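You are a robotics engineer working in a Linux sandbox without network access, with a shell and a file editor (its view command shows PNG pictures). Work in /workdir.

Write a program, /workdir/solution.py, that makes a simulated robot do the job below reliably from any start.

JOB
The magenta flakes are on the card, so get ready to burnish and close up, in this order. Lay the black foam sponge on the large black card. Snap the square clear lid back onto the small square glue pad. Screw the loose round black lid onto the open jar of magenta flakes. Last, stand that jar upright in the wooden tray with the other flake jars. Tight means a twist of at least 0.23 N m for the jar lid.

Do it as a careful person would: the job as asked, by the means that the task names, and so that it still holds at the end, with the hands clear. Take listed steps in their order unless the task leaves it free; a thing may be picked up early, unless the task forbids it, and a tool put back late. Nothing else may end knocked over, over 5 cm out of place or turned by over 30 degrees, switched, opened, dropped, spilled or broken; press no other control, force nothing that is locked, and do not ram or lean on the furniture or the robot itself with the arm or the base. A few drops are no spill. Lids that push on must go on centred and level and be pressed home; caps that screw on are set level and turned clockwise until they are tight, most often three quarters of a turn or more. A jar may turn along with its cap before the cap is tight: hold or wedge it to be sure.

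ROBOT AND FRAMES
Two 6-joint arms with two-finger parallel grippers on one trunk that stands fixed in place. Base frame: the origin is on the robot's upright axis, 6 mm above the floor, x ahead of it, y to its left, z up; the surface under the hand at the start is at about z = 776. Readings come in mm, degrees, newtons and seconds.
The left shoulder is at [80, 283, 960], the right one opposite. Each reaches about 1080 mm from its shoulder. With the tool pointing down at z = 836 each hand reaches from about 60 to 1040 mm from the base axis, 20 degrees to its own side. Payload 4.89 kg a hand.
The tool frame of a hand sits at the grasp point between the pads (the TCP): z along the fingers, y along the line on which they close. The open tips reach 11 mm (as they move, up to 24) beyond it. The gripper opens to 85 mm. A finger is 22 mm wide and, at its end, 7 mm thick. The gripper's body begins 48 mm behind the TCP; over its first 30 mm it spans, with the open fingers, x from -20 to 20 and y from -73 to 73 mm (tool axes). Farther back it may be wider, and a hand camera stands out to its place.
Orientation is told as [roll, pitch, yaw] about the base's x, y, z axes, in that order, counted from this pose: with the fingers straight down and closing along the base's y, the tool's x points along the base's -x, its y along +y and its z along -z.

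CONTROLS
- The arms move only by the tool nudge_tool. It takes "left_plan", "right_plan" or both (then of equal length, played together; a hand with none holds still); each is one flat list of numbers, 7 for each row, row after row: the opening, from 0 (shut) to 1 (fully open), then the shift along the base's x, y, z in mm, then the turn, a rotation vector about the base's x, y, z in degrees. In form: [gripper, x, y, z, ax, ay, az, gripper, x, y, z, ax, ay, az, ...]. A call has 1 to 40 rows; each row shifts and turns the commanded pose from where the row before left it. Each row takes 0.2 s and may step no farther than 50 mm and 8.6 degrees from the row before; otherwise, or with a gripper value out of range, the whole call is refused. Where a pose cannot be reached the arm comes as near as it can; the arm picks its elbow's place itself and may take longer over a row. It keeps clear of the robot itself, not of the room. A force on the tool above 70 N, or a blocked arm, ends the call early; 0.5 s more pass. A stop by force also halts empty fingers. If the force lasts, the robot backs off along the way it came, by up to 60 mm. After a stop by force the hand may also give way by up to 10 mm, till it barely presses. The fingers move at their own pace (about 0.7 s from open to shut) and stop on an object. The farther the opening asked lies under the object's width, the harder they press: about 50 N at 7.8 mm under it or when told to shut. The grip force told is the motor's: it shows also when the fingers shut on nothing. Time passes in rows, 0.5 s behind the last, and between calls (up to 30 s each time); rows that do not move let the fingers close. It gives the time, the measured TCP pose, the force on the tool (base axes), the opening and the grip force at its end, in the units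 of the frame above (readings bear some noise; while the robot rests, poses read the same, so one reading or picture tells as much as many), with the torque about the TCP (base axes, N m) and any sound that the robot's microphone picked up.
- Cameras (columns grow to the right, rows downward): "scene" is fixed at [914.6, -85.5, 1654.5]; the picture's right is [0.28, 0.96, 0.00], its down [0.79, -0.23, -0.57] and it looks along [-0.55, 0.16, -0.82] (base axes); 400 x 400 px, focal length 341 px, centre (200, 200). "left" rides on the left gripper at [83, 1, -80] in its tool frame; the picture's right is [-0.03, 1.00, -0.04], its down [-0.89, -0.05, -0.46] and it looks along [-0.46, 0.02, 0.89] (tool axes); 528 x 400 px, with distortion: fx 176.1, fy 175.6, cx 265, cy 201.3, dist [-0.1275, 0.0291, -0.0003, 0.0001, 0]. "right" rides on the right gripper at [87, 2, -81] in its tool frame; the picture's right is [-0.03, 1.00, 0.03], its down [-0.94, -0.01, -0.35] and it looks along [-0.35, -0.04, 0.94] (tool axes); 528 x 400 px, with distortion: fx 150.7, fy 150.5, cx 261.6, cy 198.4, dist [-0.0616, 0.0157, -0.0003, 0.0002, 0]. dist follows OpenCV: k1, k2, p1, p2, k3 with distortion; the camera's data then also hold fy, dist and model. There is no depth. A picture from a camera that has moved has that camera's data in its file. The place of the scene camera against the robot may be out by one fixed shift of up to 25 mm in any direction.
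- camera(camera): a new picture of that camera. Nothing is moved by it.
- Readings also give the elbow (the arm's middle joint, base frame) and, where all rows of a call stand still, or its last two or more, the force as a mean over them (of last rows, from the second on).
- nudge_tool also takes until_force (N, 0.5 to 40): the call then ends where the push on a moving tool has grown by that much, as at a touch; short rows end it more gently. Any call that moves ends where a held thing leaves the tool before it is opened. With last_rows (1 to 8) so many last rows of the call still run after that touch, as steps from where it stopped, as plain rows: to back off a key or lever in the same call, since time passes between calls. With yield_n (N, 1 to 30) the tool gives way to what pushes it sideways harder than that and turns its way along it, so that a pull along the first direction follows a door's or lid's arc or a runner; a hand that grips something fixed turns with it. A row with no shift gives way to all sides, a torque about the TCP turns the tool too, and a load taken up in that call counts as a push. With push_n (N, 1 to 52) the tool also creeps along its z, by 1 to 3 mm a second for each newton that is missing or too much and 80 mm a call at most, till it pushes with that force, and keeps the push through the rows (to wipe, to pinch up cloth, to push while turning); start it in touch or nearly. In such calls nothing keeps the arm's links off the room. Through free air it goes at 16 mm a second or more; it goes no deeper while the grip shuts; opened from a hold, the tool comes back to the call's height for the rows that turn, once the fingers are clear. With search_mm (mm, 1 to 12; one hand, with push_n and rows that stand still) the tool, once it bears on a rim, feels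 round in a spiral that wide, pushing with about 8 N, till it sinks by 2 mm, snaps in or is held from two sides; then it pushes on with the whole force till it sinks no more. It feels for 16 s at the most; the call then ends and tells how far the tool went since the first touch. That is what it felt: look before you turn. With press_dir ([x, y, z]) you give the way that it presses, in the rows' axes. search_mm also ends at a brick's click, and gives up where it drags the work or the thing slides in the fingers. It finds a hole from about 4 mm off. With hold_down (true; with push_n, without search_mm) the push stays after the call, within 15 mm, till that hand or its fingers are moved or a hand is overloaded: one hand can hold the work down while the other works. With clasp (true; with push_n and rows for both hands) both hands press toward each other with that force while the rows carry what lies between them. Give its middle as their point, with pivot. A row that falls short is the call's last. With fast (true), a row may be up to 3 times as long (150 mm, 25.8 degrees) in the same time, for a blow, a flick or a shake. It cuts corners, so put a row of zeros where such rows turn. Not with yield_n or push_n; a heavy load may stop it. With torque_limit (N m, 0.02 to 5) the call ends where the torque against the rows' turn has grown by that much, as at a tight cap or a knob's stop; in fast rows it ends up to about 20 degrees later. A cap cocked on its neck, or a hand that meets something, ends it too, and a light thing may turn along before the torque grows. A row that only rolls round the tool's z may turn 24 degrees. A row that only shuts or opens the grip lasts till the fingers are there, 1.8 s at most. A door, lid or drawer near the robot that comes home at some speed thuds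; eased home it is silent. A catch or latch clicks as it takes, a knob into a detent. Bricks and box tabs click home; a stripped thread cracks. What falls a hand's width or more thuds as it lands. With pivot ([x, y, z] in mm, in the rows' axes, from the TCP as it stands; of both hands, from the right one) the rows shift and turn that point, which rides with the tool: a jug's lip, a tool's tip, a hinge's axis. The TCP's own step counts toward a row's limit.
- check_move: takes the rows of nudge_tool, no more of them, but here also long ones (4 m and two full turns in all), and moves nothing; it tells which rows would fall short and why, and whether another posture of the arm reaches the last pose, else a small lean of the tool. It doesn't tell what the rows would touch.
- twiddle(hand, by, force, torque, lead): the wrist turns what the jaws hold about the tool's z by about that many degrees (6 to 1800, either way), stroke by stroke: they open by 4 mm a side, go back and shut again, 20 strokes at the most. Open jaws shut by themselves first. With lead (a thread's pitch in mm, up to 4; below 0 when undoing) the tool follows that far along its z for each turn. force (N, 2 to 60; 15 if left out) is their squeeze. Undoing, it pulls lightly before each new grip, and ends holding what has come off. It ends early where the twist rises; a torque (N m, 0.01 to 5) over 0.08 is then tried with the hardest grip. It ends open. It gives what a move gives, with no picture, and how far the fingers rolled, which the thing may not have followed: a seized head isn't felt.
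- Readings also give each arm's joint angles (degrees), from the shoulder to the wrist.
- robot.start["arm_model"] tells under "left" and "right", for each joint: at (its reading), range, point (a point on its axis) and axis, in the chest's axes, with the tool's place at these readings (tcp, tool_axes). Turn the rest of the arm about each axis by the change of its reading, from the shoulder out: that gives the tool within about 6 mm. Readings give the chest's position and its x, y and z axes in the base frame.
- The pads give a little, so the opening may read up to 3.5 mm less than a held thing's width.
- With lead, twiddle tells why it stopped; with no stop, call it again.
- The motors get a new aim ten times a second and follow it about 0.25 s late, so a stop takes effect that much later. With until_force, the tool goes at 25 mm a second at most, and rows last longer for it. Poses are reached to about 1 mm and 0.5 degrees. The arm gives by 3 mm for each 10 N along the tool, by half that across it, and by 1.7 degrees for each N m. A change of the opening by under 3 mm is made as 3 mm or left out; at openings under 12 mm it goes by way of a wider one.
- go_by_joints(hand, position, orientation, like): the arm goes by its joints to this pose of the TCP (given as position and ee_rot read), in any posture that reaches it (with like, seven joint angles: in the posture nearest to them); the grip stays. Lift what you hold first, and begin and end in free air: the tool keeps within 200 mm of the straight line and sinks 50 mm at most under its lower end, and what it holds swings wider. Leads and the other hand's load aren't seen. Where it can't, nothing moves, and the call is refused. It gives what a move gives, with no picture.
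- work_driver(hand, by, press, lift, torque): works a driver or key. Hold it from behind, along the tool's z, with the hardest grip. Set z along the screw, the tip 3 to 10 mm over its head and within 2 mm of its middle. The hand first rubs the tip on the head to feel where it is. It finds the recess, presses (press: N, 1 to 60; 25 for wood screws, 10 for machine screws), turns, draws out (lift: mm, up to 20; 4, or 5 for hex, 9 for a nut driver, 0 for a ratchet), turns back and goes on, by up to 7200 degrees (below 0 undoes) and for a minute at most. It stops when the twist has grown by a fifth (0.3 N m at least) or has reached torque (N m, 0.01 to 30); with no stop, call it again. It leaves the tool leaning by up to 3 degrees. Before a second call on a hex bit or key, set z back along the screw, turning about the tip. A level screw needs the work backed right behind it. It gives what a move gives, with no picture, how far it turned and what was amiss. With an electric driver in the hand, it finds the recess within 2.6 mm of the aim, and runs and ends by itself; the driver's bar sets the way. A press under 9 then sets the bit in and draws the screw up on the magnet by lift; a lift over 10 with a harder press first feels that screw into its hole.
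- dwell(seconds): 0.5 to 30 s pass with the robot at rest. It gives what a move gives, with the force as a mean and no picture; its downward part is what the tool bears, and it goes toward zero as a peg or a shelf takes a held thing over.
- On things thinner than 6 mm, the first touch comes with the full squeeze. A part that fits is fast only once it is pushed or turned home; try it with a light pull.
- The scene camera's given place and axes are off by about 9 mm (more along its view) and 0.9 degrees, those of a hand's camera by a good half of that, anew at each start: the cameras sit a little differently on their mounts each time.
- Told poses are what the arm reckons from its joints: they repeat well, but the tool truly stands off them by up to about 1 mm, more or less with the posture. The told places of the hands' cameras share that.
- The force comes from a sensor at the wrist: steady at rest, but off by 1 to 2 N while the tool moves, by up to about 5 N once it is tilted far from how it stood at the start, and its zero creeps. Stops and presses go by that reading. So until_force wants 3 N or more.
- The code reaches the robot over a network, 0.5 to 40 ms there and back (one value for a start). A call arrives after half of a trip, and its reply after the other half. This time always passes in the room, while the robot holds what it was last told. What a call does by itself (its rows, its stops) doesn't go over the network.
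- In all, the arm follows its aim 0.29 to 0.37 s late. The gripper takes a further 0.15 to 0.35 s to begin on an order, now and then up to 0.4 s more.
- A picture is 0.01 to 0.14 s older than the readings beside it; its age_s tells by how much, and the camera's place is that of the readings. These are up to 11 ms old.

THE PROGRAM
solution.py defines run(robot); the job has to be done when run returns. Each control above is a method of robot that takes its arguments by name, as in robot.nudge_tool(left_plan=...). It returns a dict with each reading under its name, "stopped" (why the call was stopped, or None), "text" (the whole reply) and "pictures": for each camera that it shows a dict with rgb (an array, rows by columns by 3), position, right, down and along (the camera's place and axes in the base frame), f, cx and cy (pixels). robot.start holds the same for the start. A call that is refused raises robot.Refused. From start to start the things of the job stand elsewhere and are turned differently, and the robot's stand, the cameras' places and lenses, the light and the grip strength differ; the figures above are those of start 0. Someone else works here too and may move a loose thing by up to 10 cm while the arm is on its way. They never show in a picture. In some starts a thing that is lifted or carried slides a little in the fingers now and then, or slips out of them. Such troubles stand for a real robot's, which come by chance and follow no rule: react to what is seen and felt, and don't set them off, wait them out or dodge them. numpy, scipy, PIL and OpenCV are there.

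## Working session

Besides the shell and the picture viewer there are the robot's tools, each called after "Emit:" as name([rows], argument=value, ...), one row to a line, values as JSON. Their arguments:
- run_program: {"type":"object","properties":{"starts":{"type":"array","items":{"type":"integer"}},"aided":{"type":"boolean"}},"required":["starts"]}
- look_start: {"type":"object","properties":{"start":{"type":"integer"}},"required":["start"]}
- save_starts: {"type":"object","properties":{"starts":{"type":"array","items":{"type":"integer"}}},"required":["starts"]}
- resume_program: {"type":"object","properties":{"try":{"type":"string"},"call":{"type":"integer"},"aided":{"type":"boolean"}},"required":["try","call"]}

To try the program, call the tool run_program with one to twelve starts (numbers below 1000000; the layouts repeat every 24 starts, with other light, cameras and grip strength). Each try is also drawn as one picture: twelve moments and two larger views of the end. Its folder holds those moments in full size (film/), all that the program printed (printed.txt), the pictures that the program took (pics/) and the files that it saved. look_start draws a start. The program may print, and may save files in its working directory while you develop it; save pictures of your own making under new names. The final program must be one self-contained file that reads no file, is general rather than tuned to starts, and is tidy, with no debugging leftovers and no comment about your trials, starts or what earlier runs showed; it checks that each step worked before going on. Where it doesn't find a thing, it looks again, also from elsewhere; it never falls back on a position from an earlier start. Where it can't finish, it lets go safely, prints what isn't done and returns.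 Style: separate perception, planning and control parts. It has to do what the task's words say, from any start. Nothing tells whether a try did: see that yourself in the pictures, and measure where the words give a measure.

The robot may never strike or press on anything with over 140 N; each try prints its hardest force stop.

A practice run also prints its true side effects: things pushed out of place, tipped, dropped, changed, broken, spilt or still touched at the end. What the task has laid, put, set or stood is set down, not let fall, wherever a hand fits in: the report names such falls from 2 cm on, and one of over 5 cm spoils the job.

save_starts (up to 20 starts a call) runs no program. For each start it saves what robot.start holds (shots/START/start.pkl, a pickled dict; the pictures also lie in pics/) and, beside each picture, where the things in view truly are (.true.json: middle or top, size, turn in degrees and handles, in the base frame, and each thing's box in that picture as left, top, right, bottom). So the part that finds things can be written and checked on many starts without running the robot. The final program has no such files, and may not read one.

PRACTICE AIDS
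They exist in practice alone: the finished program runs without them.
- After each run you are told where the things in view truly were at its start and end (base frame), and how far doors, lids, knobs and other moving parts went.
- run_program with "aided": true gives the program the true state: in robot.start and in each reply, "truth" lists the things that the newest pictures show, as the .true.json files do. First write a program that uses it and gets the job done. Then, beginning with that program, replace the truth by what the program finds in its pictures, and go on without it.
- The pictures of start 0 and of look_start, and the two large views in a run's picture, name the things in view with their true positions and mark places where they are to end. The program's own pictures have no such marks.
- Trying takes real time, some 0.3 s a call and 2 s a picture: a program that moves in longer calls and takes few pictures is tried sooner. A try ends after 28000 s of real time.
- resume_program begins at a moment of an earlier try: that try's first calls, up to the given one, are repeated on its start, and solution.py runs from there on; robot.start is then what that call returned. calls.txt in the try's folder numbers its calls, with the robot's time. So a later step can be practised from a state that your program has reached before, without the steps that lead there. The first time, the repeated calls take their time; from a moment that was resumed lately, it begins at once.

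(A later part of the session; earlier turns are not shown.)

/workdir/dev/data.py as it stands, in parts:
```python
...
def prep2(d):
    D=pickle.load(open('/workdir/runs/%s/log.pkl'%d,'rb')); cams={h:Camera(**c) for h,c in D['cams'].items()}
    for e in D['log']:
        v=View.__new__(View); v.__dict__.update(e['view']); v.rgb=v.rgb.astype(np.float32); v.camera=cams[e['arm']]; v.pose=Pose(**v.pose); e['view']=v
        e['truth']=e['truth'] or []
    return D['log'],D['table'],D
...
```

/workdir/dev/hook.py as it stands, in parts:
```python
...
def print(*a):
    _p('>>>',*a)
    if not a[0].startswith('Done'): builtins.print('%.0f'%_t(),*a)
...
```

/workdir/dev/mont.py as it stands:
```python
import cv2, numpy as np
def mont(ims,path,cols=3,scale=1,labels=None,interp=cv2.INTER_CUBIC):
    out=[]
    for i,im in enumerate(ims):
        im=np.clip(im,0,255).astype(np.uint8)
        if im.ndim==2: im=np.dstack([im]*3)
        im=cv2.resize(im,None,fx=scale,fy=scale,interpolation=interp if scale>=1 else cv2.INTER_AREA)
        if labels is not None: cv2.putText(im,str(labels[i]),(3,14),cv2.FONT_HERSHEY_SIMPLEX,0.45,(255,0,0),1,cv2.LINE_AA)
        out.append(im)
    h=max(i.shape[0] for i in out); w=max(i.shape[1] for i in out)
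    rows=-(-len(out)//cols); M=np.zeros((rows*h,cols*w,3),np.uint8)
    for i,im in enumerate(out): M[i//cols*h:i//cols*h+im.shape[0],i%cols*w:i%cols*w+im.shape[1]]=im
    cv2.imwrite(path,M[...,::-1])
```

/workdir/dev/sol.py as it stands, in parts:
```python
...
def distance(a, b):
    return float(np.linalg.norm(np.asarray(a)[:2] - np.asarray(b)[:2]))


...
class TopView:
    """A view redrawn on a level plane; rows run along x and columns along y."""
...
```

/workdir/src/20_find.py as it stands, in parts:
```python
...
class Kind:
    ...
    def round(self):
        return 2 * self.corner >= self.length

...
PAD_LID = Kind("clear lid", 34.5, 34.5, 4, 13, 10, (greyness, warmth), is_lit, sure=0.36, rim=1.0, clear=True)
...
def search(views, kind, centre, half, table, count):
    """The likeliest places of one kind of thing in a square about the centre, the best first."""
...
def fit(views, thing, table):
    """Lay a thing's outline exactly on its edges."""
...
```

```bash
cd /workdir && cat dev/hook.py dev/probe.py dev/build.sh; cat runs/033_start81/printed.txt; grep -v "^nudge\|^ *call" runs/033_start81/debug.txt | head -120
```

```text
# ---------------- DEV HOOK ----------------
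import pickle, traceback, builtins, time as _time
np.set_printoptions(precision=1, suppress=True, linewidth=200)
_LOG=[]; _JOB=[None]; _OUT=[]
_NAMES={'black card':'large black card','wooden tray':'wooden jar tray','sponge':'burnishing sponge','glue pad':'mini stamp pad','clear lid':'pad lid','black lid':'jar lid','open jar':'magenta flake jar','covered glue pad':'mini stamp pad','shut jar':'magenta flake jar'}
def _t(): return _JOB[0].link.reading['time']
def _p(*a): _OUT.append('%6.1f '%_t()+' '.join(map(str,a)))
def print(*a):
    _p('>>>',*a)
    if not a[0].startswith('Done'): builtins.print('%.0f'%_t(),*a)
def _truth(name,near):
    T=[t for t in _JOB[0].link.reading.get('truth',[]) if t['name']==_NAMES.get(name,'magenta flake jar')]
    if not T: return ''
    t=min(T,key=lambda t:distance(t.get('centre',t.get('top')),near))
    return 'TRUE %s y%s t%s %s'%(t.get('centre',t.get('top')),t.get('yaw'),t.get('tilt'),t.get('foot_top_z',''))
def _f(x):
    if isinstance(x,Thing): return '<%s %s y%.1f s%.3f q%.2f>'%(x.kind.name,x.place,x.yaw,x.scale,x.score)
    if isinstance(x,(Kind,Arm)): return x.name
    if isinstance(x,View): return 'v'
    if isinstance(x,Pose): return 'P(%s %.1f %s)'%(x.position,x.yaw,x.lean[:2])
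    if isinstance(x,(list,tuple)): return '['+','.join(_f(i) for i in x)+']' if not(x and isinstance(x[0],View)) else 'V%d'%len(x)
    if isinstance(x,float): return '%.2f'%x
    if isinstance(x,(Job,Reach,Bench)): return ''
    if isinstance(x,np.ndarray) and x.size>6: return 'A%d'%len(x)
    return str(x)[:110]
def _wrap(owner,name,extra=None):
    f=getattr(owner,name) if owner else globals()[name]
    def g(*a,**k):
        r=f(*a,**k); _p(name,' '.join(_f(i) for i in a),'->',_f(r),extra(r,*a) if extra else ''); return r
    if owner: setattr(owner,name,g)
    else: globals()[name]=g
_look=Arm.look
def _look2(self):
    v=_look(self); w=copy(v); w.rgb=v.rgb.astype(np.uint8)
    _LOG.append(dict(arm=self.name,t=_t(),view={k:(x if k not in('camera','pose') else dict(x.__dict__)) for k,x in w.__dict__.items()},truth=self.link.reading.get('truth'),by=[f.name for f in traceback.extract_stack()[-7:-1]])); return v
Arm.look=_look2
def _st(r,a,*_): return '| %s F%s tw%.2f w%.1f sq%.1f %s'%(_f(a.pose),a._read('contact_force'),a.twist,a.opening,a.squeeze,a.link.reading.get('heard',''))
_play=Arm._play
def _play2(self,rows,**o):
    try: r=_play(self,rows,**o)
    except Trouble: _p('LOST',self.link.reading['stopped'],_st(0,self),_truth(self.load.kind.name,self.pose.position) if self.load else ''); raise
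    if o or r or self.load or self.link.reading.get('heard'): _p('  play',self.name,len(rows),o,(r or '')[:200 if not o else 18],_st(r,self),_truth(self.load.kind.name,self.pose.position) if self.load else '')
    return r
Arm._play=_play2
_move=Arm.move
def _move2(self,goal,*a,**k):
    try: return _move(self,goal,*a,**k)
    except Trouble: _p('MOVE FAIL',self.name,_f(goal),_st(0,self),self.link.reading[self.name+'_joint angles']); raise
Arm.move=_move2
_call=Link.call
def _call2(self,c,**k):
    r=_call(self,c,**k)
    if c=='check_move' and 'every row' not in r['text']: _p('CHECK',r['text'][:200])
    return r
Link.call=_call2
_wrap(Worker,'locate',lambda r,*a:_truth(r[0].kind.name,r[0].place))
_wrap(Bench,'way')
_wrap(Arm,'take',lambda r,a,*_:_st(r,a)+' '+_truth(a.load.kind.name,a.pose.position))
for _n in('lower_load','touch','candidates'): _wrap(Worker,_n)
for _n in('lies_on_card','calibrate','spot_near','holds_shut_jar','tray_pose'): _wrap(None,_n)
_search=search
def search(*a,**k):
    r=_search(*a,**k)
    if k.get('count')==1: _p('search',_f(a[0]),a[2],'->',_f(r))
    return r
def _main(job): job.run()
def run(robot):
    job=_JOB[0]=Job(robot); t0=_time.time()
    try: _main(job)
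    finally:
        b=job.bench
        _p('table %.1f'%b.table,'pictures',len(_LOG),'real %.0f'%(_time.time()-t0))
        open('debug.txt','w').write('\n'.join(_OUT)+'\n')
        pickle.dump(dict(log=_LOG,table=b.table,bare=b.bare,clutter=b.clutter,cams={a.name:a.camera.__dict__ for a in job.arms}),open('log.pkl','wb'))


def _main(job):
    job.attempt('look',job.get_bearings)
    builtins.print('OK' if job.attempt('snap',job.snap_pad_lid) else 'FAILED',[l.split()[-1] for l in _OUT if any(k in l for k in('lower_load','38.70'))])
#!/bin/bash
cd /workdir; cat src/*.py > solution.py
for f in "$@"; do cat dev/$f.py >> solution.py; done
python -c "import solution" && wc -l solution.py
297 Trouble while trying to snap: the clear lid is not to be found.
OK ['7.15', '18.56']
  40.2 candidates  V16 black card [640.00,0.00] 530.00 -> [<black card [593.6 -40.4] y93.5 s1.000 q0.90>] 
  51.3   play right 36 {'until_force': 4.0} stopped in row 22  | P([ 527.6 -152.8  808.9] 15.4 [0. 0.]) F[0.4 0.3 0.9] tw0.02 w19.9 sq0.0  
  51.3 touch  right P([ 527.3 -152.6    0. ] 15.4 [0. 0.]) 45 -> 8.07 
  70.5 calibrate Camera(mount=array([ 3.5, -0.6,  2.2,  0.6,  0.1, -0.1]), white=array([210.6, 215.7, 206.5], dtype=float32)) V4 [ 527.3 -152.6] 784.07 -> 0.58 
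  90.0   play left 36 {'until_force': 4.0} stopped in row 22  | P([514.7  63.  809.2] -24.7 [-0.  -0.3]) F[-0.4 -0.4  2.1] tw0.01 w19.9 sq0.1  
  90.0 touch  left P([514.2  63.    0. ] -24.8 [0. 0.]) 45 -> 8.30 
 109.2 calibrate Camera(mount=array([ 7.7, -0.5,  1.1, -0.2,  0.2, -0.3]), white=array([219.7, 203.8, 176.7], dtype=float32)) V4 [514.2  63. ] 784.30 -> 0.65 
 109.2 candidates  V16 black card [640.00,0.00] 530.00 -> [<black card [587.6 -34.4] y93.5 s1.000 q0.93>] 
 109.2 candidates  V16 wooden tray [640.00,0.00] 530.00 -> [<wooden tray [280.3 135.3] y9.8 s1.000 q0.66>] 
 109.2 candidates  V16 black lid [640.00,0.00] 530.00 -> [<black lid [345.  -42.5] y0.0 s1.000 q0.96>] 
 109.2 candidates  V16 open jar [640.00,0.00] 530.00 -> [<open jar [263.  -7.] y0.0 s1.000 q0.90>,<open jar [485.5 458. ] y0.0 s1.000 q0.59>] 
 109.2 candidates  V16 glue pad [640.00,0.00] 530.00 -> [<glue pad [433.3 -92.6] y32.1 s1.000 q0.82>] 
 109.2 candidates  V16 sponge [640.00,0.00] 530.00 -> [<sponge [735.3 257.8] y127.1 s1.000 q0.78>] 
 109.2 candidates  V16 clear lid [640.00,0.00] 530.00 -> [<clear lid [ 332. -294.] y0.0 s1.000 q2.11>,<clear lid [390. 126.] y0.0 s1.000 q1.54>,<clear lid [382. 176.] y0.0 s1.000 q1.38>,<clear lid [ 228. -402.] y0.0 s1.000 q1.27>] 
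 109.2 >>> Done: look.
 138.7 search V2 [433.3 -92.6] -> [<glue pad [434.2 -91.7] y32.1 s1.000 q0.90>]
 138.7 locate  glue pad -> [<glue pad [434.3 -92.3] y31.8 s0.999 q0.90>,V2] TRUE [434.0, -92.0, 789.0] y32.0 t0 [781.0, 796.0]
 147.7 search V2 [ 332. -294.] -> [<clear lid [ 335.7 -294.3] y56.8 s1.000 q0.30>]
 161.3 candidates  V3 clear lid [ 332. -294.] 170 -> [<clear lid [ 330. -290.] y0.0 s1.000 q2.20>,<clear lid [ 422. -124.] y0.0 s1.000 q1.40>,<clear lid [ 216. -410.] y0.0 s1.000 q1.22>,<clear lid [ 392. -464.] y0.0 s1.000 q1.01>] 
 170.1 search V2 [ 330. -290.] -> [<clear lid [ 336.7 -294.3] y61.6 s1.000 q0.32>]
 179.3 search V2 [ 422. -124.] -> [<clear lid [432.7 -99.3] y33.2 s1.000 q0.25>]
 187.7 search V2 [432.7 -99.3] -> [<clear lid [432.3 -98.7] y33.2 s1.000 q0.21>]
 234.1 candidates  V16 black card [640.00,0.00] 530.00 -> [<black card [587.6 -34.4] y93.5 s1.000 q0.93>] 
 234.1 candidates  V16 clear lid [640.00,0.00] 530.00 -> [<clear lid [ 334. -300.] y0.0 s1.000 q2.07>,<clear lid [390. 138.] y0.0 s1.000 q1.57>,<clear lid [380. 188.] y0.0 s1.000 q1.35>,<clear lid [310. 224.] y0.0 s1.000 q1.31>] 
 247.8 search V2 [ 334. -300.] -> [<clear lid [ 335.7 -294.3] y56.8 s1.000 q0.32>]
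 261.2 search V2 [390. 138.] -> [<clear lid [355.7 110.7] y9.5 s1.000 q0.23>]
 269.9 search V2 [355.7 110.7] -> [<clear lid [345.3 119.3] y9.5 s1.000 q0.33>]
 278.4 search V2 [345.3 119.3] -> [<clear lid [345. 120.] y9.5 s1.000 q0.36>]
 287.1 search V2 [380. 188.] -> [<clear lid [364.7 184.7] y9.5 s1.000 q0.19>]
 287.1 CHECK right hand would fall short: row 7, 8 (row 7: the arm would meet the other arm; short by 6.0 mm and 6.0 degrees; no clear posture reaches the last pose from here; it does with the tool turned by [11.0
 287.1 CHECK right hand would fall short: row 7, 8 (row 7: the arm would meet the other arm; short by 17.0 mm and 18.0 degrees; no clear posture reaches the last pose from here; it does with the tool turned by [3.
 287.1 CHECK right hand would fall short: row 8 (row 8: the arm would meet the other arm; short by 10.0 mm and 11.0 degrees; no clear posture reaches the last pose from here; it does with the tool turned by [15.0,
 287.1 CHECK right hand would fall short: row 9 (row 9: the arm would meet the other arm; short by 34.0 mm and 37.0 degrees; no clear posture reaches the last pose from here; it does with the tool turned by [-2.0,
 297.2 search V2 [310. 224.] -> [<clear lid [301.7 242.7] y18.9 s1.000 q0.18>]
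 297.2 >>> Trouble while trying to snap: the clear lid is not to be found.
 307.7 search V2 [434.3 -92.3] -> [<glue pad [433.8 -92.8] y32.1 s1.000 q0.91>]
 307.7 locate  glue pad -> [<glue pad [434.2 -92.5] y31.8 s0.998 q0.91>,V2] TRUE [434.0, -92.0, 789.0] y32.0 t0 [781.0, 796.0]
 360.2 candidates  V16 black card [640.00,0.00] 530.00 -> [<black card [587.6 -34.4] y93.5 s1.000 q0.93>] 
 360.2 candidates  V16 clear lid [640.00,0.00] 530.00 -> [<clear lid [ 330. -286.] y0.0 s1.000 q2.22>,<clear lid [ 544. -530.] y0.0 s1.000 q1.54>] 
 371.0 search V2 [ 330. -286.] -> [<clear lid [ 335.7 -294.3] y61.6 s1.000 q0.39>]
 371.0 locate  clear lid -> [<clear lid [ 336.1 -294.1] y-31.4 s1.006 q0.39>,V2] TRUE [336.0, -294.0, 788.0] y-31.0 t0 [781.0, 794.0]
 386.0   play right 33 {'until_force': 4.0} stopped in row 16  | P([ 335.7 -293.9  817.9] -31.3 [-0.1 -0.2]) F[0.4 0.5 0.1] tw0.01 w0.0 sq36.8  
 386.0 touch  right P([ 336.1 -294.1  801.2] -31.4 [0. 0.]) 40 -> 11.84 
 397.4 search V2 [ 336.1 -294.1] -> [<clear lid [ 335.8 -294.5] y56.8 s1.000 q0.37>]
 397.4 locate  clear lid -> [<clear lid [ 335.8 -294.3] y-31.3 s1.008 q0.37>,V2] TRUE [336.0, -294.0, 788.0] y-31.0 t0 [781.0, 794.0]
 413.3   play right 33 {'until_force': 4.0} stopped in row 22  | P([ 336.6 -293.9  802.7] -31.4 [0. 0.]) F[-0.7  0.2  0.7] tw0.03 w49.1 sq0.1  
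 413.3 touch  right P([ 335.8 -294.3  801.2] -31.3 [0. 0.]) 40 -> -0.05 
 418.8 take right clear lid 781.13 -> None | P([ 335.8 -294.   807.8] -31.4 [0. 0.]) F[ 0.1 -0.3  0.4] tw0.02 w34.7 sq22.6  TRUE [336.0, -294.0, 788.0] y-31.0 t0 [782.0, 794.0]
 418.8 way   [ 335.8 -294.   807.8] [434.2 -92.5 824.9] clear lid -> [[ 371. -146.],803.19] 
 420.4   play right 2 {}  | P([ 335.7 -294.   830. ] -31.4 [0. 0.]) F[0.  0.3 0. ] tw0.00 w34.7 sq22.3  TRUE [336.0, -294.0, 810.0] y-31.0 t0 [804.0, 816.0]
 423.1   play right 8 {}  | P([ 371.4 -146.4  829.6] 0.1 [ 0.1 -0.1]) F[-0.4 -0.1 -0.3] tw0.00 w34.7 sq22.0  TRUE [371.0, -146.0, 810.0] y0.0 t0 [803.0, 816.0]
 425.2   play right 5 {}  | P([433.7 -92.4 829.6] 31.6 [0.  0.1]) F[0.2 1.2 0. ] tw-0.00 w34.7 sq22.2  TRUE [433.0, -92.0, 810.0] y32.0 t0 [803.0, 816.0]
 426.5   play right 1 {}  | P([434.7 -92.7 830.8] 32.0 [0.  0.1]) F[0.2 0.5 0.5] tw-0.00 w34.7 sq22.6  TRUE [434.0, -93.0, 811.0] y32.0 t0 [804.0, 817.0]
 427.8   play right 1 {}  | P([434.5 -92.5 829.8] 31.5 [-0.  -0.4]) F[0.6 0.1 0.4] tw0.00 w34.7 sq22.9  TRUE [434.0, -93.0, 810.0] y32.0 t0 [803.0, 816.0]
 430.3   play right 17 {'until_force': 4.0} stopped in row 10  | P([434.1 -92.6 815. ] 31.5 [-0.  -0.4]) F[-0.3  0.5  1.7] tw0.01 w34.7 sq22.9  TRUE [434.0, -93.0, 795.0] y32.0 t0 [788.0, 801.0]
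 430.3 lower_load  right -> 7.15 
 445.5 search V2 [434.2 -92.5] -> [<covered glue pad [433.7 -92.9] y32.1 s1.000 q0.82>]
 445.5 locate  covered glue pad -> [<covered glue pad [434.  -92.7] y31.4 s0.998 q0.82>,V2] TRUE [434.0, -92.0, 789.0] y32.0 t0 [781.0, 796.0]
 458.3   play right 32 {'until_force': 4.0} stopped in row 13  | P([434.5 -92.5 824.6] 31.1 [-0.3 -0.3]) F[0.9 1.  1.5] tw0.01 w0.0 sq35.2  
 458.3 touch  right P([434.  -92.7 801.2] 31.4 [0. 0.]) 38.70 -> 18.56 
 459.6   play right 1 {'push_n': 38}  | P([435.1 -92.2 822.9] 31.1 [-0.1 -0.5]) F[-2.8 -1.1 33. ] tw0.00 w0.0 sq35.9 snap 
 464.9 >>> Done: snap.
 464.9 table 781.2 pictures 89 real 634
```

```bash
cd /workdir && cat dev/data.py dev/t_cand.py; cat src/10_view.py; ls runs | tr '\n' ' '
```

```text
import sys,glob,pickle,os,time
sys.path.insert(0,'/workdir/dev')
from mont import mont
import numpy as np
np.set_printoptions(precision=2,suppress=True,linewidth=170)
src=''.join(open(f).read() for f in sorted(glob.glob('/workdir/src/*.py')))
open('/workdir/dev/sol.py','w').write(src)
from sol import *
import sol
RUNS={int(d.split('start')[1]):d for d in sorted(glob.glob('/workdir/runs/009_*')+glob.glob('/workdir/runs/010_*'))}
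def load(s): return pickle.load(open(RUNS[s]+'/log.pkl','rb'))
def truth(L,upto=None):
    T={}
    z=[t for e in L for t in e['truth'] if t['name']=='mini stamp pad'][0]['foot_top_z'][0]
    for i,e in enumerate(L):
        for t in e['truth']:
            n=t['name']
            if n=='wooden jar tray': t=dict(t,centre=t.get('top',t.get('centre'))); n='tray'
            if 'centre' not in t: continue
            if n=='jar lid' and t['foot_top_z'][0]>z+8: continue
            if upto is None or i<=upto or n not in T: T[n]=t
    T['z']=z
    return T
CAL=pickle.load(open('/workdir/dev/cal.pkl','rb'))
NAMES={'large black card':CARD,'tray':TRAY,'burnishing sponge':SPONGE,'mini stamp pad':GLUE_PAD,'pad lid':PAD_LID,'jar lid':JAR_LID,'magenta flake jar':OPEN_JAR}
def prep(s):
    L=load(s)
    for e in L: e['truth']=e['state']['truth']
    z=truth(L)['z']; cams={h:Camera(np.array(CAL[s,h][0])) for h in('left','right')}
    for e in L:
        h=e['cam']; st=e['state']
        if h!='scene':
            turn=Rotation.from_euler('xyz',st[h+'_ee_rot'],degrees=True).as_matrix()
            sw=np.cross(UP,turn[:,2]); si=np.linalg.norm(sw)+1e-12; lean=sw/si*np.degrees(np.arctan2(si,turn[2,2]))
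            e['view']=View(e['pic'],cams[h],Pose(np.array(st[h+'_position']),bearing(turned(lean,-1)@turn[:,0]),lean),st[h+'_width'])
    for h in cams: cams[h].white=white_level([e['view'] for e in L if e['cam']==h and e['tag']=='survey'],z)
    return L,z
def prep2(d):
    D=pickle.load(open('/workdir/runs/%s/log.pkl'%d,'rb')); cams={h:Camera(**c) for h,c in D['cams'].items()}
    for e in D['log']:
        v=View.__new__(View); v.__dict__.update(e['view']); v.rgb=v.rgb.astype(np.float32); v.camera=cams[e['arm']]; v.pose=Pose(**v.pose); e['view']=v
        e['truth']=e['truth'] or []
    return D['log'],D['table'],D
def topimg(V,c,half,z,step): return blend(V,c,half,z,step,lambda c:c)[0]*200
from data import *
from multiprocessing import Pool
def one(d):
    L,z,D=prep2(d); V=[e['view'] for e in L[:16]]; T={}
    for e in L[:16]:
        for t in e['truth']:
            if t['name']=='jar lid' and t['foot_top_z'][0]>z+8: continue
            T[t['name']]=np.array(t.get('centre',t.get('top',[0,0,0])))
    out={}; T['tray']=T['wooden jar tray']
    for n,k in NAMES.items():
        F=faint_spots(V,BENCH_CENTRE,BENCH_HALF,z,8) if k.clear else search(V,k,BENCH_CENTRE,BENCH_HALF,z,8)
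        out[k.name]=[(distance(f.place,T.get(n,np.zeros(3)))<20,round(f.score,2),*np.round(f.place-T['large black card'][:2]).astype(int).tolist()) for f in F if f.place[0]>215]
    return d,out
if __name__=='__main__':
    ds=[os.path.basename(d) for d in sorted(glob.glob('/workdir/runs/021_*')+glob.glob('/workdir/runs/018_*')+glob.glob('/workdir/runs/022_*'))]
    R=Pool(2).map(one,ds)
    for k in R[0][1]:
        print(k,'true',sorted(max([f[1] for f in o[k] if f[0]],default=0) for d,o in R)[:6])
        print('   false',sorted([f[1:] for d,o in R for f in o[k] if not f[0]],reverse=True)[:14])


# ======================================================================================
# Perception: pictures and their cameras
# ======================================================================================

def blur(image, sigma):
    return cv2.GaussianBlur(np.asarray(image, np.float32), (0, 0), sigma)


def masked_blur(image, mask, sigma):
    return blur(image * mask, sigma) / np.maximum(blur(mask, sigma), 1e-3)


def slopes_of(image, sigma, step):
    return np.stack(np.gradient(blur(image, sigma / step), step), -1)


def correlate(image, kernel):
    return cv2.filter2D(np.asarray(image, np.float32), -1, kernel, borderType=cv2.BORDER_CONSTANT)


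def morph(mask, operation, radius):
    disc = cv2.getStructuringElement(cv2.MORPH_ELLIPSE, (2 * radius + 1, 2 * radius + 1))
    return cv2.morphologyEx(mask.astype(np.uint8), operation, disc) > 0


def sample(image, cells):
    return ndimage.map_coordinates(image, cells.T, order=1, mode="nearest")


@dataclass
class Camera:
    """What is learnt of a hand's camera: its mount error (shift and turn in its own axes) and its white."""
    mount: np.ndarray = field(default_factory=lambda: np.zeros(6))
    white: np.ndarray = field(default_factory=lambda: np.full(3, 200, np.float32))


class View:
    """One picture from a hand's camera, with the pixels that the gripper leaves free."""

    def __init__(self, picture, camera, pose, opening):
        self.camera, self.pose = camera, pose
        self.rgb = np.asarray(picture["rgb"], np.float32)
        self.told_position = np.asarray(picture["position"], float)
        self.told_axes = np.array([picture[name] for name in ("right", "down", "along")], float).T
        self.focal = np.array([picture["f"], picture.get("fy", picture["f"])], float)
        self.centre = np.array([picture["cx"], picture["cy"]], float) - 0.5
        self.dist = np.asarray(picture.get("dist", np.zeros(5)), float)
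        self.free = np.zeros(self.rgb.shape[:2], np.uint8)
        self.free[2:-2, 2:-2] = 1
        self._hide_gripper(opening, margin=1.5 if camera.mount.any() else 7.0)

    @property
    def position(self):
        return self.told_position + self.told_axes @ self.camera.mount[:3]

    @property
    def axes(self):
        return self.told_axes @ turned(self.camera.mount[3:], 1)

    def _hide_gripper(self, opening, margin):
        tip, inner = tip_reach(opening) + margin, opening / 2 - margin
        half = FINGER_WIDTH / 2 + margin
        finger = np.vstack([box_corners((-half, half), (inner, inner + 8 + 2 * margin), (tip,)),
                            box_corners((-half, half), (inner, inner + 17 + 2 * margin), (tip - 40,))])
        links = np.vstack([box_corners((-half - 9, half + 9), (inner, inner + 30 + 2 * margin), (tip - 36,)),
                           box_corners((-half - 9, half + 9), (4 - margin, 74 + margin), (-62, -110))])
        body = box_corners((-half - 27, half + 27), (0, 45), (-60, -110))
        for part in (finger, links, body):
            for side in (-1, 1):
                pixels = self.project(self.pose.position + (part * [1, side, 1]) @ self.pose.axes.T)
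                cv2.fillConvexPoly(self.free, cv2.convexHull(np.round(pixels).astype(np.int32)), 0)

    def project(self, points):
        local = (np.asarray(points, float) - self.position) @ self.axes
        depth = np.maximum(local[..., 2], 0.3 * np.hypot(local[..., 0], local[..., 1]) + 1e-6)
        x, y = local[..., 0] / depth, local[..., 1] / depth
        k1, k2, p1, p2, k3 = self.dist
        r2 = np.minimum(x * x + y * y, 1.5 * np.sum((self.centre / self.focal) ** 2))
        gain = 1 + r2 * (k1 + r2 * (k2 + r2 * k3))
        bent = np.stack([x * gain + 2 * p1 * x * y + p2 * (r2 + 2 * x * x),
                         y * gain + 2 * p2 * x * y + p1 * (r2 + 2 * y * y)], -1)
        return bent * self.focal + self.centre

    def shows(self, pixels):
        height, width = self.free.shape
        columns = np.clip(np.round(pixels[..., 0]), 0, width - 1).astype(int)
        rows = np.clip(np.round(pixels[..., 1]), 0, height - 1).astype(int)
        return self.free[rows, columns] > 0


class TopView:
    """A view redrawn on a level plane; rows run along x and columns along y."""

    def __init__(self, view, centre, half, z, step, slant=62.0):
        offsets = np.arange(-half, half + step / 2, step)
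        x, y = np.meshgrid(centre[0] + offsets, centre[1] + offsets, indexing="ij")
        self.points = np.stack([x, y, np.full_like(x, z)], -1)
        self.pixels = view.project(self.points).astype(np.float32)
        eye = view.position
        self.aside = np.hypot(x - eye[0], y - eye[1]) / (eye[2] - z)
        self.valid = view.shows(self.pixels) & (self.aside < np.tan(np.radians(slant)))
        self.colour = self.redraw(view.rgb) / view.camera.white

    def redraw(self, image):
        return cv2.remap(image, self.pixels[..., 0], self.pixels[..., 1], cv2.INTER_LINEAR,
                         borderMode=cv2.BORDER_REPLICATE)


def calibrate(camera, views, centre, z):
    """Set the camera's mount error so that its views of the mat agree. Returns how well: a correlation."""
    spread = np.array([6, 6, 8, 0.8, 0.8, 0.8])
    agreement = 0.0
    for sigma, step in [(12, 4)] * 5 + [(6, 3)] * 5 + [(3, 2)] * 4 + [(1.5, 1)] * 3 + [(0.9, 1)] * 4:
        layers = [_pattern_and_slopes(view, centre, z, sigma, step) for view in views]
        rows, errors, likeness = [], [], []
        for (first, first_slopes, first_valid), (second, second_slopes, second_valid) in combinations(layers, 2):
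            both = first_valid & second_valid
            if both.sum() > 100:
                errors.append(first[both] - second[both])
                rows.append(first_slopes[both] - second_slopes[both])
                likeness.append(np.corrcoef(first[both], second[both])[0, 1])
        if not rows:
            return 0.0
        rows, errors = np.concatenate(rows), np.concatenate(errors)
        noise = 1.5 * errors.std() + 1e-6
        weighted = rows / (noise ** 2 + errors ** 2)[:, None] * (step / sigma) ** 2 / 20
        camera.mount = camera.mount - np.linalg.solve(weighted.T @ rows + np.diag(spread ** -2.0),
                                                      weighted.T @ errors + camera.mount / spread ** 2)
        agreement = float(np.median(likeness))
    return agreement


def _pattern_and_slopes(view, centre, z, sigma, step):
    """The band-passed pattern of the plane and how it changes with each number of the mount."""
    top = TopView(view, centre, 150, z, step, slant=56)
    grey = np.log(view.rgb @ np.array([0.45, 0.45, 0.1], np.float32) + 20)
    grey = top.redraw(blur(grey, 0.5 * step) if step > 1 else grey)
    pattern = masked_blur(grey, top.valid, sigma / step) - masked_blur(grey, top.valid, 2.5 * sigma / step)
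    pattern /= np.sqrt(masked_blur(pattern ** 2, top.valid, 5 * sigma / step) + (0.012 * sigma) ** 2)
    along_x, along_y = np.gradient(pattern)
    (ux, uy), (vx, vy) = np.gradient(top.pixels[..., 0]), np.gradient(top.pixels[..., 1])
    area = ux * vy - uy * vx + 1e-9
    per_pixel = np.stack([along_x * vy - along_y * vx, along_y * ux - along_x * uy], -1) / area[..., None]
    trial, slopes = copy(view), []
    for change in 0.1 * np.eye(6):
        trial.camera = replace(view.camera, mount=view.camera.mount + change)
        slopes.append(((trial.project(top.points) - top.pixels) * per_pixel).sum(-1) / 0.1)
    return pattern, np.stack(slopes, -1), morph(top.valid, cv2.MORPH_ERODE, int(1.5 * sigma / step) + 1)
002_start19 003_start19 004_start19 005_start19 006_start19 007_start19 008_start19 009_start0 009_start2 009_start5 009_start8 010_start10 010_start13 010_start14 010_start16 010_start17 010_start3 010_start4 010_start7 012_start0 012_start5 012_start7 012_start8 013_start8 014_start8 015_start8 016_start0 017_start0 018_start0 018_start1 018_start15 018_start16 018_start2 018_start3 018_start4 018_start6 019_start4 020_start15 021_start10 021_start11 021_start12 021_start13 021_start14 021_start17 021_start18 021_start19 021_start3 021_start5 021_start8 021_start9 022_start24 022_start25 022_start26 022_start28 022_start30 022_start31 022_start37 022_start39 023_start25 023_start26 023_start28 023_start31 023_start37 023_start39 024_start26 025_start28 026_start48 026_start49 026_start50 026_start51 026_start52 026_start53 026_start54 026_start55 026_start56 026_start57 026_start58 026_start59 027_start51 027_start60 027_start61 027_start62 027_start63 027_start64 027_start65 027_start66 027_start67 027_start75 028_start100 028_start101 028_start102 028_start103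 028_start104 028_start105 028_start106 028_start107 028_start20 028_start21 028_start22 028_start23 029_start20 030_start56 031_start107 031_start20 031_start44 031_start45 031_start46 031_start47 031_start72 031_start73 031_start74 031_start80 032_start45 032_start55 032_start62 032_start66 032_start72 032_start74 033_start55 033_start76 033_start77 033_start78 033_start79 033_start81 033_start82 033_start83 033_start84 033_start85 033_start86 033_start87 
```

```bash
cd /workdir && cat src/30_plan.py
```

```text
# ======================================================================================
# Planning
# ======================================================================================

NOMINAL_TABLE = 776.0
BENCH_CENTRE, BENCH_HALF = (640.0, 0.0), 530.0
BETWEEN_ARMS = (480.0, 0.0)
ROBOT_FRONT = 215.0
SURVEY_HEIGHT = 200.0
CARRY_CLEARANCE = 7.0
CLUTTER_HEIGHT = 48.0
WRIST_LENGTH = 242.0
LEAST_SPAN, MOST_SPAN = 282.0, 885.0
TWIST_LEAN = 30.0


@dataclass(frozen=True)
class Closure:
    """A lid, what it goes on and the two together; the heights of its foot and top there, and how to handle it."""
    lid: Kind
    base: Kind
    whole: Kind
    seat: float
    top: float
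    tip_height: float
    squeeze_by: float
    touch_opening: float


PAD_CLOSURE = Closure(PAD_LID, GLUE_PAD, SHUT_PAD, 6.7, 18.7, tip_height=3.0, squeeze_by=5.0, touch_opening=0.0)
JAR_CLOSURE = Closure(JAR_LID, OPEN_JAR, SHUT_JAR, 20.0, 31.0, tip_height=2.0, squeeze_by=42.0, touch_opening=25.0)


def nearest(places, points):
    return KDTree(points).query(places)[0] if len(points) else np.full(np.shape(places)[:-1], 1e3)


@dataclass
class Bench:
    """What is known of the table: its height, the things of the job, bare places and other things' places."""
    table: float = NOMINAL_TABLE
    things: dict = field(default_factory=dict)
    bare: np.ndarray = field(default_factory=lambda: np.empty((0, 2)))
    clutter: np.ndarray = field(default_factory=lambda: np.empty((0, 2)))

    def note(self, thing):
        """Remember a thing; a lid that lies on its base becomes one thing with it."""
        self.things[thing.kind] = thing
        for closure in (PAD_CLOSURE, JAR_CLOSURE):
            base = self.things.get(closure.base)
            if thing.kind is closure.lid and base and distance(thing.place, base.place) < 10:
                del self.things[closure.lid]
                self.rename(closure.base, closure.whole)

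    def rename(self, old, new):
        self.things[new] = replace(self.things.pop(old), kind=new)

    def others(self, *kinds):
        return [thing for kind, thing in self.things.items() if kind not in (CARD, *kinds)]

    def room(self, places, *ignored):
        """How far each place is from anything that stands on the table."""
        return np.min([nearest(places, self.clutter)] + [thing.gap(places) for thing in self.others(*ignored)], 0)

    def admits(self, thing):
        """Whether a thing may stand at its place: clear of the others, and short of the tall things at the back."""
        kind = thing.kind
        if kind is CARD:
            return True
        farthest = self.things[CARD].place[0] + (1.25 * CARD.width if kind is SPONGE else 0)
        others = self.others(kind, *([TRAY, JAR_LID] if kind is SHUT_JAR else []))
        return thing.place[0] < farthest and all(other.gap(thing.place) > min(kind.width / 3, 12) for other in others)

    def free_place(self, wish, kind, room=55.0):
        """A place on the bare table near the wish, in easy reach and with room for a hand round it."""
        places = self.bare
        awkward = np.maximum(330 - places[:, 0], 0) + np.maximum(np.abs(places[:, 1]) - 300, 0)
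        cramped = np.maximum(room - self.room(places, kind), 0)
        return places[np.argmin(np.linalg.norm(places - np.asarray(wish)[:2], axis=1) + 20 * (awkward + cramped))]

    def way(self, reach, start, end, kind):
        """The bend that takes a carried thing over as few others as can be, and how high its foot has to go."""
        bends = np.vstack([(start[:2] + end[:2]) / 2, self.bare[::23]])
        ways = np.concatenate([np.linspace(start[:2], bends, 50), np.linspace(bends, end[:2], 50)])
        spans = np.linalg.norm(ways - reach.base, axis=-1)
        dislike = 1 + 8 * ramp(self.room(ways, kind), 35, 20) + np.abs(spans - np.clip(spans, LEAST_SPAN, MOST_SPAN))
        best = np.argmin((np.linalg.norm(np.gradient(ways, axis=0), axis=-1) * dislike).sum(0))
        heights = [thing.kind.height for thing in self.others(kind) if thing.gap(ways[:, best]).min() < 40]
        heights += [kind.height, CLUTTER_HEIGHT * (nearest(ways[:, best], self.clutter).min() < 35)]
        return bends[best], self.table + max(heights) + CARRY_CLEARANCE


@dataclass(frozen=True)
class Reach:
    """Where an arm's first axis stands and how far its wrist is set off sideways; the poses that suit it."""
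    base: np.ndarray
    offset: float

    @property
    def side(self):
        return float(np.sign(self.base[1]))

    def span(self, place):
        return distance(place, self.base)

    def outward(self, place):
        return bearing(np.asarray(place)[:2] - self.base)

    def heading(self, place):
        """The yaw at which the wrist is in the middle of its range."""
        return self.outward(place) - np.degrees(np.arcsin(np.clip(self.offset / self.span(place), -1, 1)))

    def covers(self, place):
        """Whether the hand can work at a place, and keeps off the other arm there."""
        in_reach = place[0] > ROBOT_FRONT and self.span(place) < MOST_SPAN + 0.6 * WRIST_LENGTH
        return in_reach and self.side * place[1] > -320

    def yaws(self, place, yaw, period):
        """The yaws within the wrist's range that grip alike, the easiest first."""
        heading = self.heading(place)
        offsets = wrap(yaw - heading + np.arange(0, 360, period))
        return [heading + offset for offset in sorted(offsets, key=abs) if abs(offset) < 140]

    def within(self, pose):
        """The nearest pose that is neither too far out nor too close in."""
        span = self.span(pose.position)
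        change = np.clip(span, np.interp(pose.z, [800, 850, 980], [275, 242, 222]), MOST_SPAN) - span
        return pose.shifted(change * at_height(direction(self.outward(pose.position)), 0))

    def leaned(self, pose):
        """Tip the fingers as far as it takes to keep the wrist in reach, about their closing line if that helps."""
        outward = self.outward(pose.position)
        way = outward + np.clip(pose.yaw - outward, -50, 50)
        axis = at_height(direction(way - 90 if self.span(pose.position) > LEAST_SPAN else way + 90), 0)
        for angle in range(0, 46):
            pose = replace(pose, lean=angle * axis)
            if LEAST_SPAN <= self.span(pose.position - WRIST_LENGTH * pose.axes[:, 2]) <= MOST_SPAN:
                break
        return pose

    def rest_pose(self):
        return Pose(np.array([400, 600 * self.side, NOMINAL_TABLE + SURVEY_HEIGHT]), 0.0)

    def survey_poses(self, number):
        """Poses over this arm's half of the bench; later surveys look from lower down and at other yaws."""
        places = [(340, 390), (340, 130), (510, 130), (680, 130), (860, 130), (850, 330), (680, 390), (510, 390)]
        lower, yaw = [(0, 0.0), (30, -25.0), (60, 25.0)][number % 3]
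        return [Pose(np.array([x, y * self.side, NOMINAL_TABLE + SURVEY_HEIGHT - lower * (x < 600)]), yaw * self.side)
                for x, y in places]

    def calibration_place(self, card):
        """Just inside the card's near corner on this arm's side, where the mat's grid and the edges show."""
        yaw = wrap(card.yaw - 90, 180)
        inset = card.size / 2 - 35
        return card.place - inset[1] * direction(yaw) + self.side * inset[0] * direction(yaw + 90)

    def calibration_poses(self, place, z):
        stations = [((0, 0, 80), -100), ((50, 0, 80), 0), ((20, -50 * self.side, 130), 0), ((0, 0, 80), 100)]
        return [self.within(Pose(at_height(place, z) + shift, self.heading(place) + yaw)) for shift, yaw in stations]


def look_down_pose(sample_view, thing, table, yaw, z):
    """The pose from which the camera looks straight down on a thing, or as nearly as its lens allows."""
    pose = sample_view.pose
    eye = turned(UP, -pose.yaw) @ (sample_view.position - pose.position)
    depth = z + eye[2] - table - thing.kind.height
    behind = np.arange(-depth / 2, depth, 2.0)
    line = sample_view.position - depth * UP - np.outer(behind, at_height(direction(pose.yaw), 0))
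    seen_behind = behind[sample_view.shows(sample_view.project(line))].max()
    ahead = max(thing.kind.radius + 14 - seen_behind, 0)
    return Pose(at_height(thing.place, z) - turned(UP, yaw) @ [eye[0] + ahead, eye[1], 0], yaw)


def finger_places(place, yaw, opening):
    span = opening / 2 + np.array([0, 5, 10])
    corners = box_corners(np.linspace(-0.5, 0.5, 4) * FINGER_WIDTH, [*span, *-span], [0])
    return place + (corners @ turned(UP, yaw).T)[:, :2]


def roomiest_first(yaws, place, opening, room):
    """Order the yaws by the room that they leave round the fingers; enough room is as good as more."""
    return sorted(yaws, key=lambda yaw: -min(room(finger_places(place, yaw, opening)).min(), 12))


def tray_pose(reach, tray, contents, table):
    """Where the fingertips stand the jar: as far as can be from walls and contents. Also the room there."""
    offsets = np.arange(-TRAY.radius, TRAY.radius, 1.5)
    places = tray.place + box_corners(offsets, offsets, [0])[:, :2]
    room = np.minimum(-tray.gap(places) - 4, nearest(places, contents))
    place = places[room.argmax()]
    swing = 90 if LEAST_SPAN <= reach.span(place) <= MOST_SPAN else 45
    yaws = reach.outward(place) + np.array(sorted(range(-swing, swing + 1, 15), key=abs))
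    yaw = roomiest_first(yaws, place, SHUT_JAR.width + 10, lambda fingers: nearest(fingers, contents))[0]
    return reach.leaned(Pose(at_height(place, table + SHUT_JAR.outline_height), yaw)), room.max()


def quarter_turns(place, yaw, lid, table):
    """Pairs of poses that turn a lid over in the fingertips' corners: onto its edge, then onto its other face."""
    closing_line = at_height(direction(yaw + 90), 0)
    for height, corner in ((8.5, -6.0), (lid.width / 2, 6.0)):
        poses = [Pose(at_height(place, table + height), yaw, lean * closing_line) for lean in (-35, 55)]
        yield [pose.shifted(pose.axes @ [corner, 0, 5]).by_tips(lid.width) for pose in poses]


def twist_poses(place, table, drop):
    """Poses for the hand on the lid and for the hand on the jar; the jar leans away to let that one in."""
    waist = at_height(place, table + 50)
    on_lid = Pose(waist, -40.0, -TWIST_LEAN * AHEAD)
    on_jar = Pose(waist, -90.0, (90 - TWIST_LEAN) * AHEAD)
    return on_lid.shifted((3.5 - drop) * on_lid.axes[:, 2]), on_jar.shifted(-13 * on_jar.axes[:, 2])
```

```bash
cd /workdir && cat > dev/t_clear.py <<'EOF'
from data import *
from multiprocessing import Pool
def one(d):
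    try: L,z,D=prep2(d)
    except Exception as e: return []
    out=[]
    T=None
    for e in L:
        for t in e['truth']:
            if t['name']=='pad lid' and T is None: T=np.array(t['centre'])
    i=0
    while i<len(L)-1:
        e,f=L[i],L[i+1]
        if e['arm']=='right' and 'locate' in e['by'] and 'guesses' not in e['by'] and ('pick_lid' in e['by'] or 'put_lid_to_rights' in e['by']):
            V=[e['view'],f['view']]; c=(V[0].position+V[1].position)[:2]/2
            for t in e['truth']:
                if t['name']=='pad lid': T=np.array(t['centre'])
            F=search(V,PAD_LID,c,35,z,1)
            if F:
                th=fit(V,F[0],z)
                out.append((d,i,None if T is None else round(distance(th.place,T),1),round(F[0].score,2),round(th.scale,3),th.place.round(0)))
            i+=2
        else: i+=1
    return out
if __name__=='__main__':
    ds=[os.path.basename(d) for d in sorted(glob.glob('/workdir/runs/02[1-9]_*')+glob.glob('/workdir/runs/03*'))]
    R=sum(Pool(3).map(one,ds),[])
    pickle.dump(R,open('/workdir/dev/clear.pkl','wb'))
    tr=sorted([r for r in R if r[2] is not None and r[2]<3],key=lambda r:r[3]); fa=sorted([r for r in R if r[2] is not None and r[2]>=3],key=lambda r:-r[3])
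    print(len(tr),[r[3] for r in tr])
    for r in tr[:12]: print(r)
    print('false')
    for r in fa[:25]: print(r)
EOF
cd dev && time python t_clear.py; nproc
```

```text
69 [0.31, 0.33, 0.34, 0.36, 0.39, 0.41, 0.42, 0.48, 0.52, 0.53, 0.55, 0.55, 0.55, 0.57, 0.57, 0.57, 0.59, 0.59, 0.6, 0.6, 0.6, 0.61, 0.61, 0.61, 0.62, 0.63, 0.64, 0.64, 0.64, 0.65, 0.65, 0.65, 0.65, 0.66, 0.66, 0.66, 0.66, 0.66, 0.66, 0.67, 0.67, 0.68, 0.68, 0.69, 0.69, 0.69, 0.7, 0.71, 0.71, 0.72, 0.73, 0.73, 0.73, 0.73, 0.73, 0.73, 0.74, 0.74, 0.76, 0.77, 0.77, 0.78, 0.78, 0.78, 0.78, 0.78, 0.79, 0.81, 0.82]
('033_start81', 26, 0.1, 0.31, np.float64(1.01), array([ 336., -294.]))
('033_start81', 53, 0.2, 0.33, np.float64(1.007), array([ 336., -294.]))
('033_start81', 31, 0.1, 0.34, np.float64(1.008), array([ 336., -294.]))
('033_start81', 85, 0.3, 0.36, np.float64(1.008), array([ 336., -294.]))
('033_start81', 83, 0.2, 0.39, np.float64(1.006), array([ 336., -294.]))
('025_start28', 32, 0.4, 0.41, np.float64(0.989), array([346.,  -6.]))
('025_start28', 36, 0.4, 0.42, np.float64(0.994), array([346.,  -6.]))
('027_start61', 35, 0.5, 0.48, np.float64(1.009), array([ 514., -301.]))
('026_start50', 30, 0.5, 0.52, np.float64(1.008), array([ 524., -374.]))
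('026_start59', 30, 0.2, 0.53, np.float64(1.007), array([ 389., -263.]))
('027_start64', 30, 0.4, 0.55, np.float64(1.013), array([ 355., -225.]))
('027_start65', 30, 0.6, 0.55, np.float64(1.009), array([ 399., -311.]))
false
('024_start26', 57, 9.9, 0.65, np.float64(1.014), array([ 505., -277.]))
('025_start28', 30, 3.1, 0.41, np.float64(0.992), array([349.,  -4.]))
('033_start81', 59, 414.7, 0.35, np.float64(1.018), array([346., 121.]))
('033_start81', 57, 403.3, 0.33, np.float64(1.02), array([348., 109.]))
('033_start81', 33, 220.7, 0.25, np.float64(0.944), array([433., -96.]))
('031_start107', 30, 540.8, 0.23, np.float64(0.966), array([473., 271.]))
('031_start107', 37, 540.9, 0.21, np.float64(0.974), array([475., 271.]))
('033_start81', 35, 223.2, 0.21, np.float64(0.919), array([431., -92.]))
('033_start81', 55, 464.7, 0.21, np.float64(1.002), array([368., 170.]))
('033_start81', 61, 479.7, 0.19, np.float64(0.998), array([365., 185.]))
('033_start81', 63, 537.5, 0.18, np.float64(0.963), array([302., 242.]))
('031_start107', 32, 547.3, 0.17, np.float64(0.859), array([477., 277.]))
('031_start107', 39, 384.1, 0.17, np.float64(1.011), array([410., 121.]))
2
real	0m20.698s
user	0m28.264s
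sys	0m5.781s
```

```bash
cd /workdir/dev && cat mont.py; cat > t_v81.py <<'EOF'
from data import *
from PIL import Image
rows=[]
for d,idx in [('033_start81',[26,83,59]),('025_start28',[32]),('027_start61',[35])]:
    L,z,D=prep2(d)
    for i in idx:
        V=[L[i]['view'],L[i+1]['view']]; c=(V[0].position+V[1].position)[:2]/2
        row=[]
        for v in V:
            t=TopView(v,c,45,z+10,0.4)
            row.append(np.clip(t.colour*200,0,255))
            for sh in PAD_LID.shades:
                g=sh(t.colour); g=g-np.median(g)
                row.append(np.repeat(np.clip(128+g*1000,0,255)[...,None],3,-1))
        rows.append(np.hstack(row))
Image.fromarray(np.vstack(rows).astype(np.uint8)).save('/workdir/dev/v81.png')
EOF
python t_v81.py
```

```text
import cv2, numpy as np
def mont(ims,path,cols=3,scale=1,labels=None,interp=cv2.INTER_CUBIC):
    out=[]
    for i,im in enumerate(ims):
        im=np.clip(im,0,255).astype(np.uint8)
        if im.ndim==2: im=np.dstack([im]*3)
        im=cv2.resize(im,None,fx=scale,fy=scale,interpolation=interp if scale>=1 else cv2.INTER_AREA)
        if labels is not None: cv2.putText(im,str(labels[i]),(3,14),cv2.FONT_HERSHEY_SIMPLEX,0.45,(255,0,0),1,cv2.LINE_AA)
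        out.append(im)
    h=max(i.shape[0] for i in out); w=max(i.shape[1] for i in out)
    rows=-(-len(out)//cols); M=np.zeros((rows*h,cols*w,3),np.uint8)
    for i,im in enumerate(out): M[i//cols*h:i//cols*h+im.shape[0],i%cols*w:i%cols*w+im.shape[1]]=im
    cv2.imwrite(path,M[...,::-1])
```

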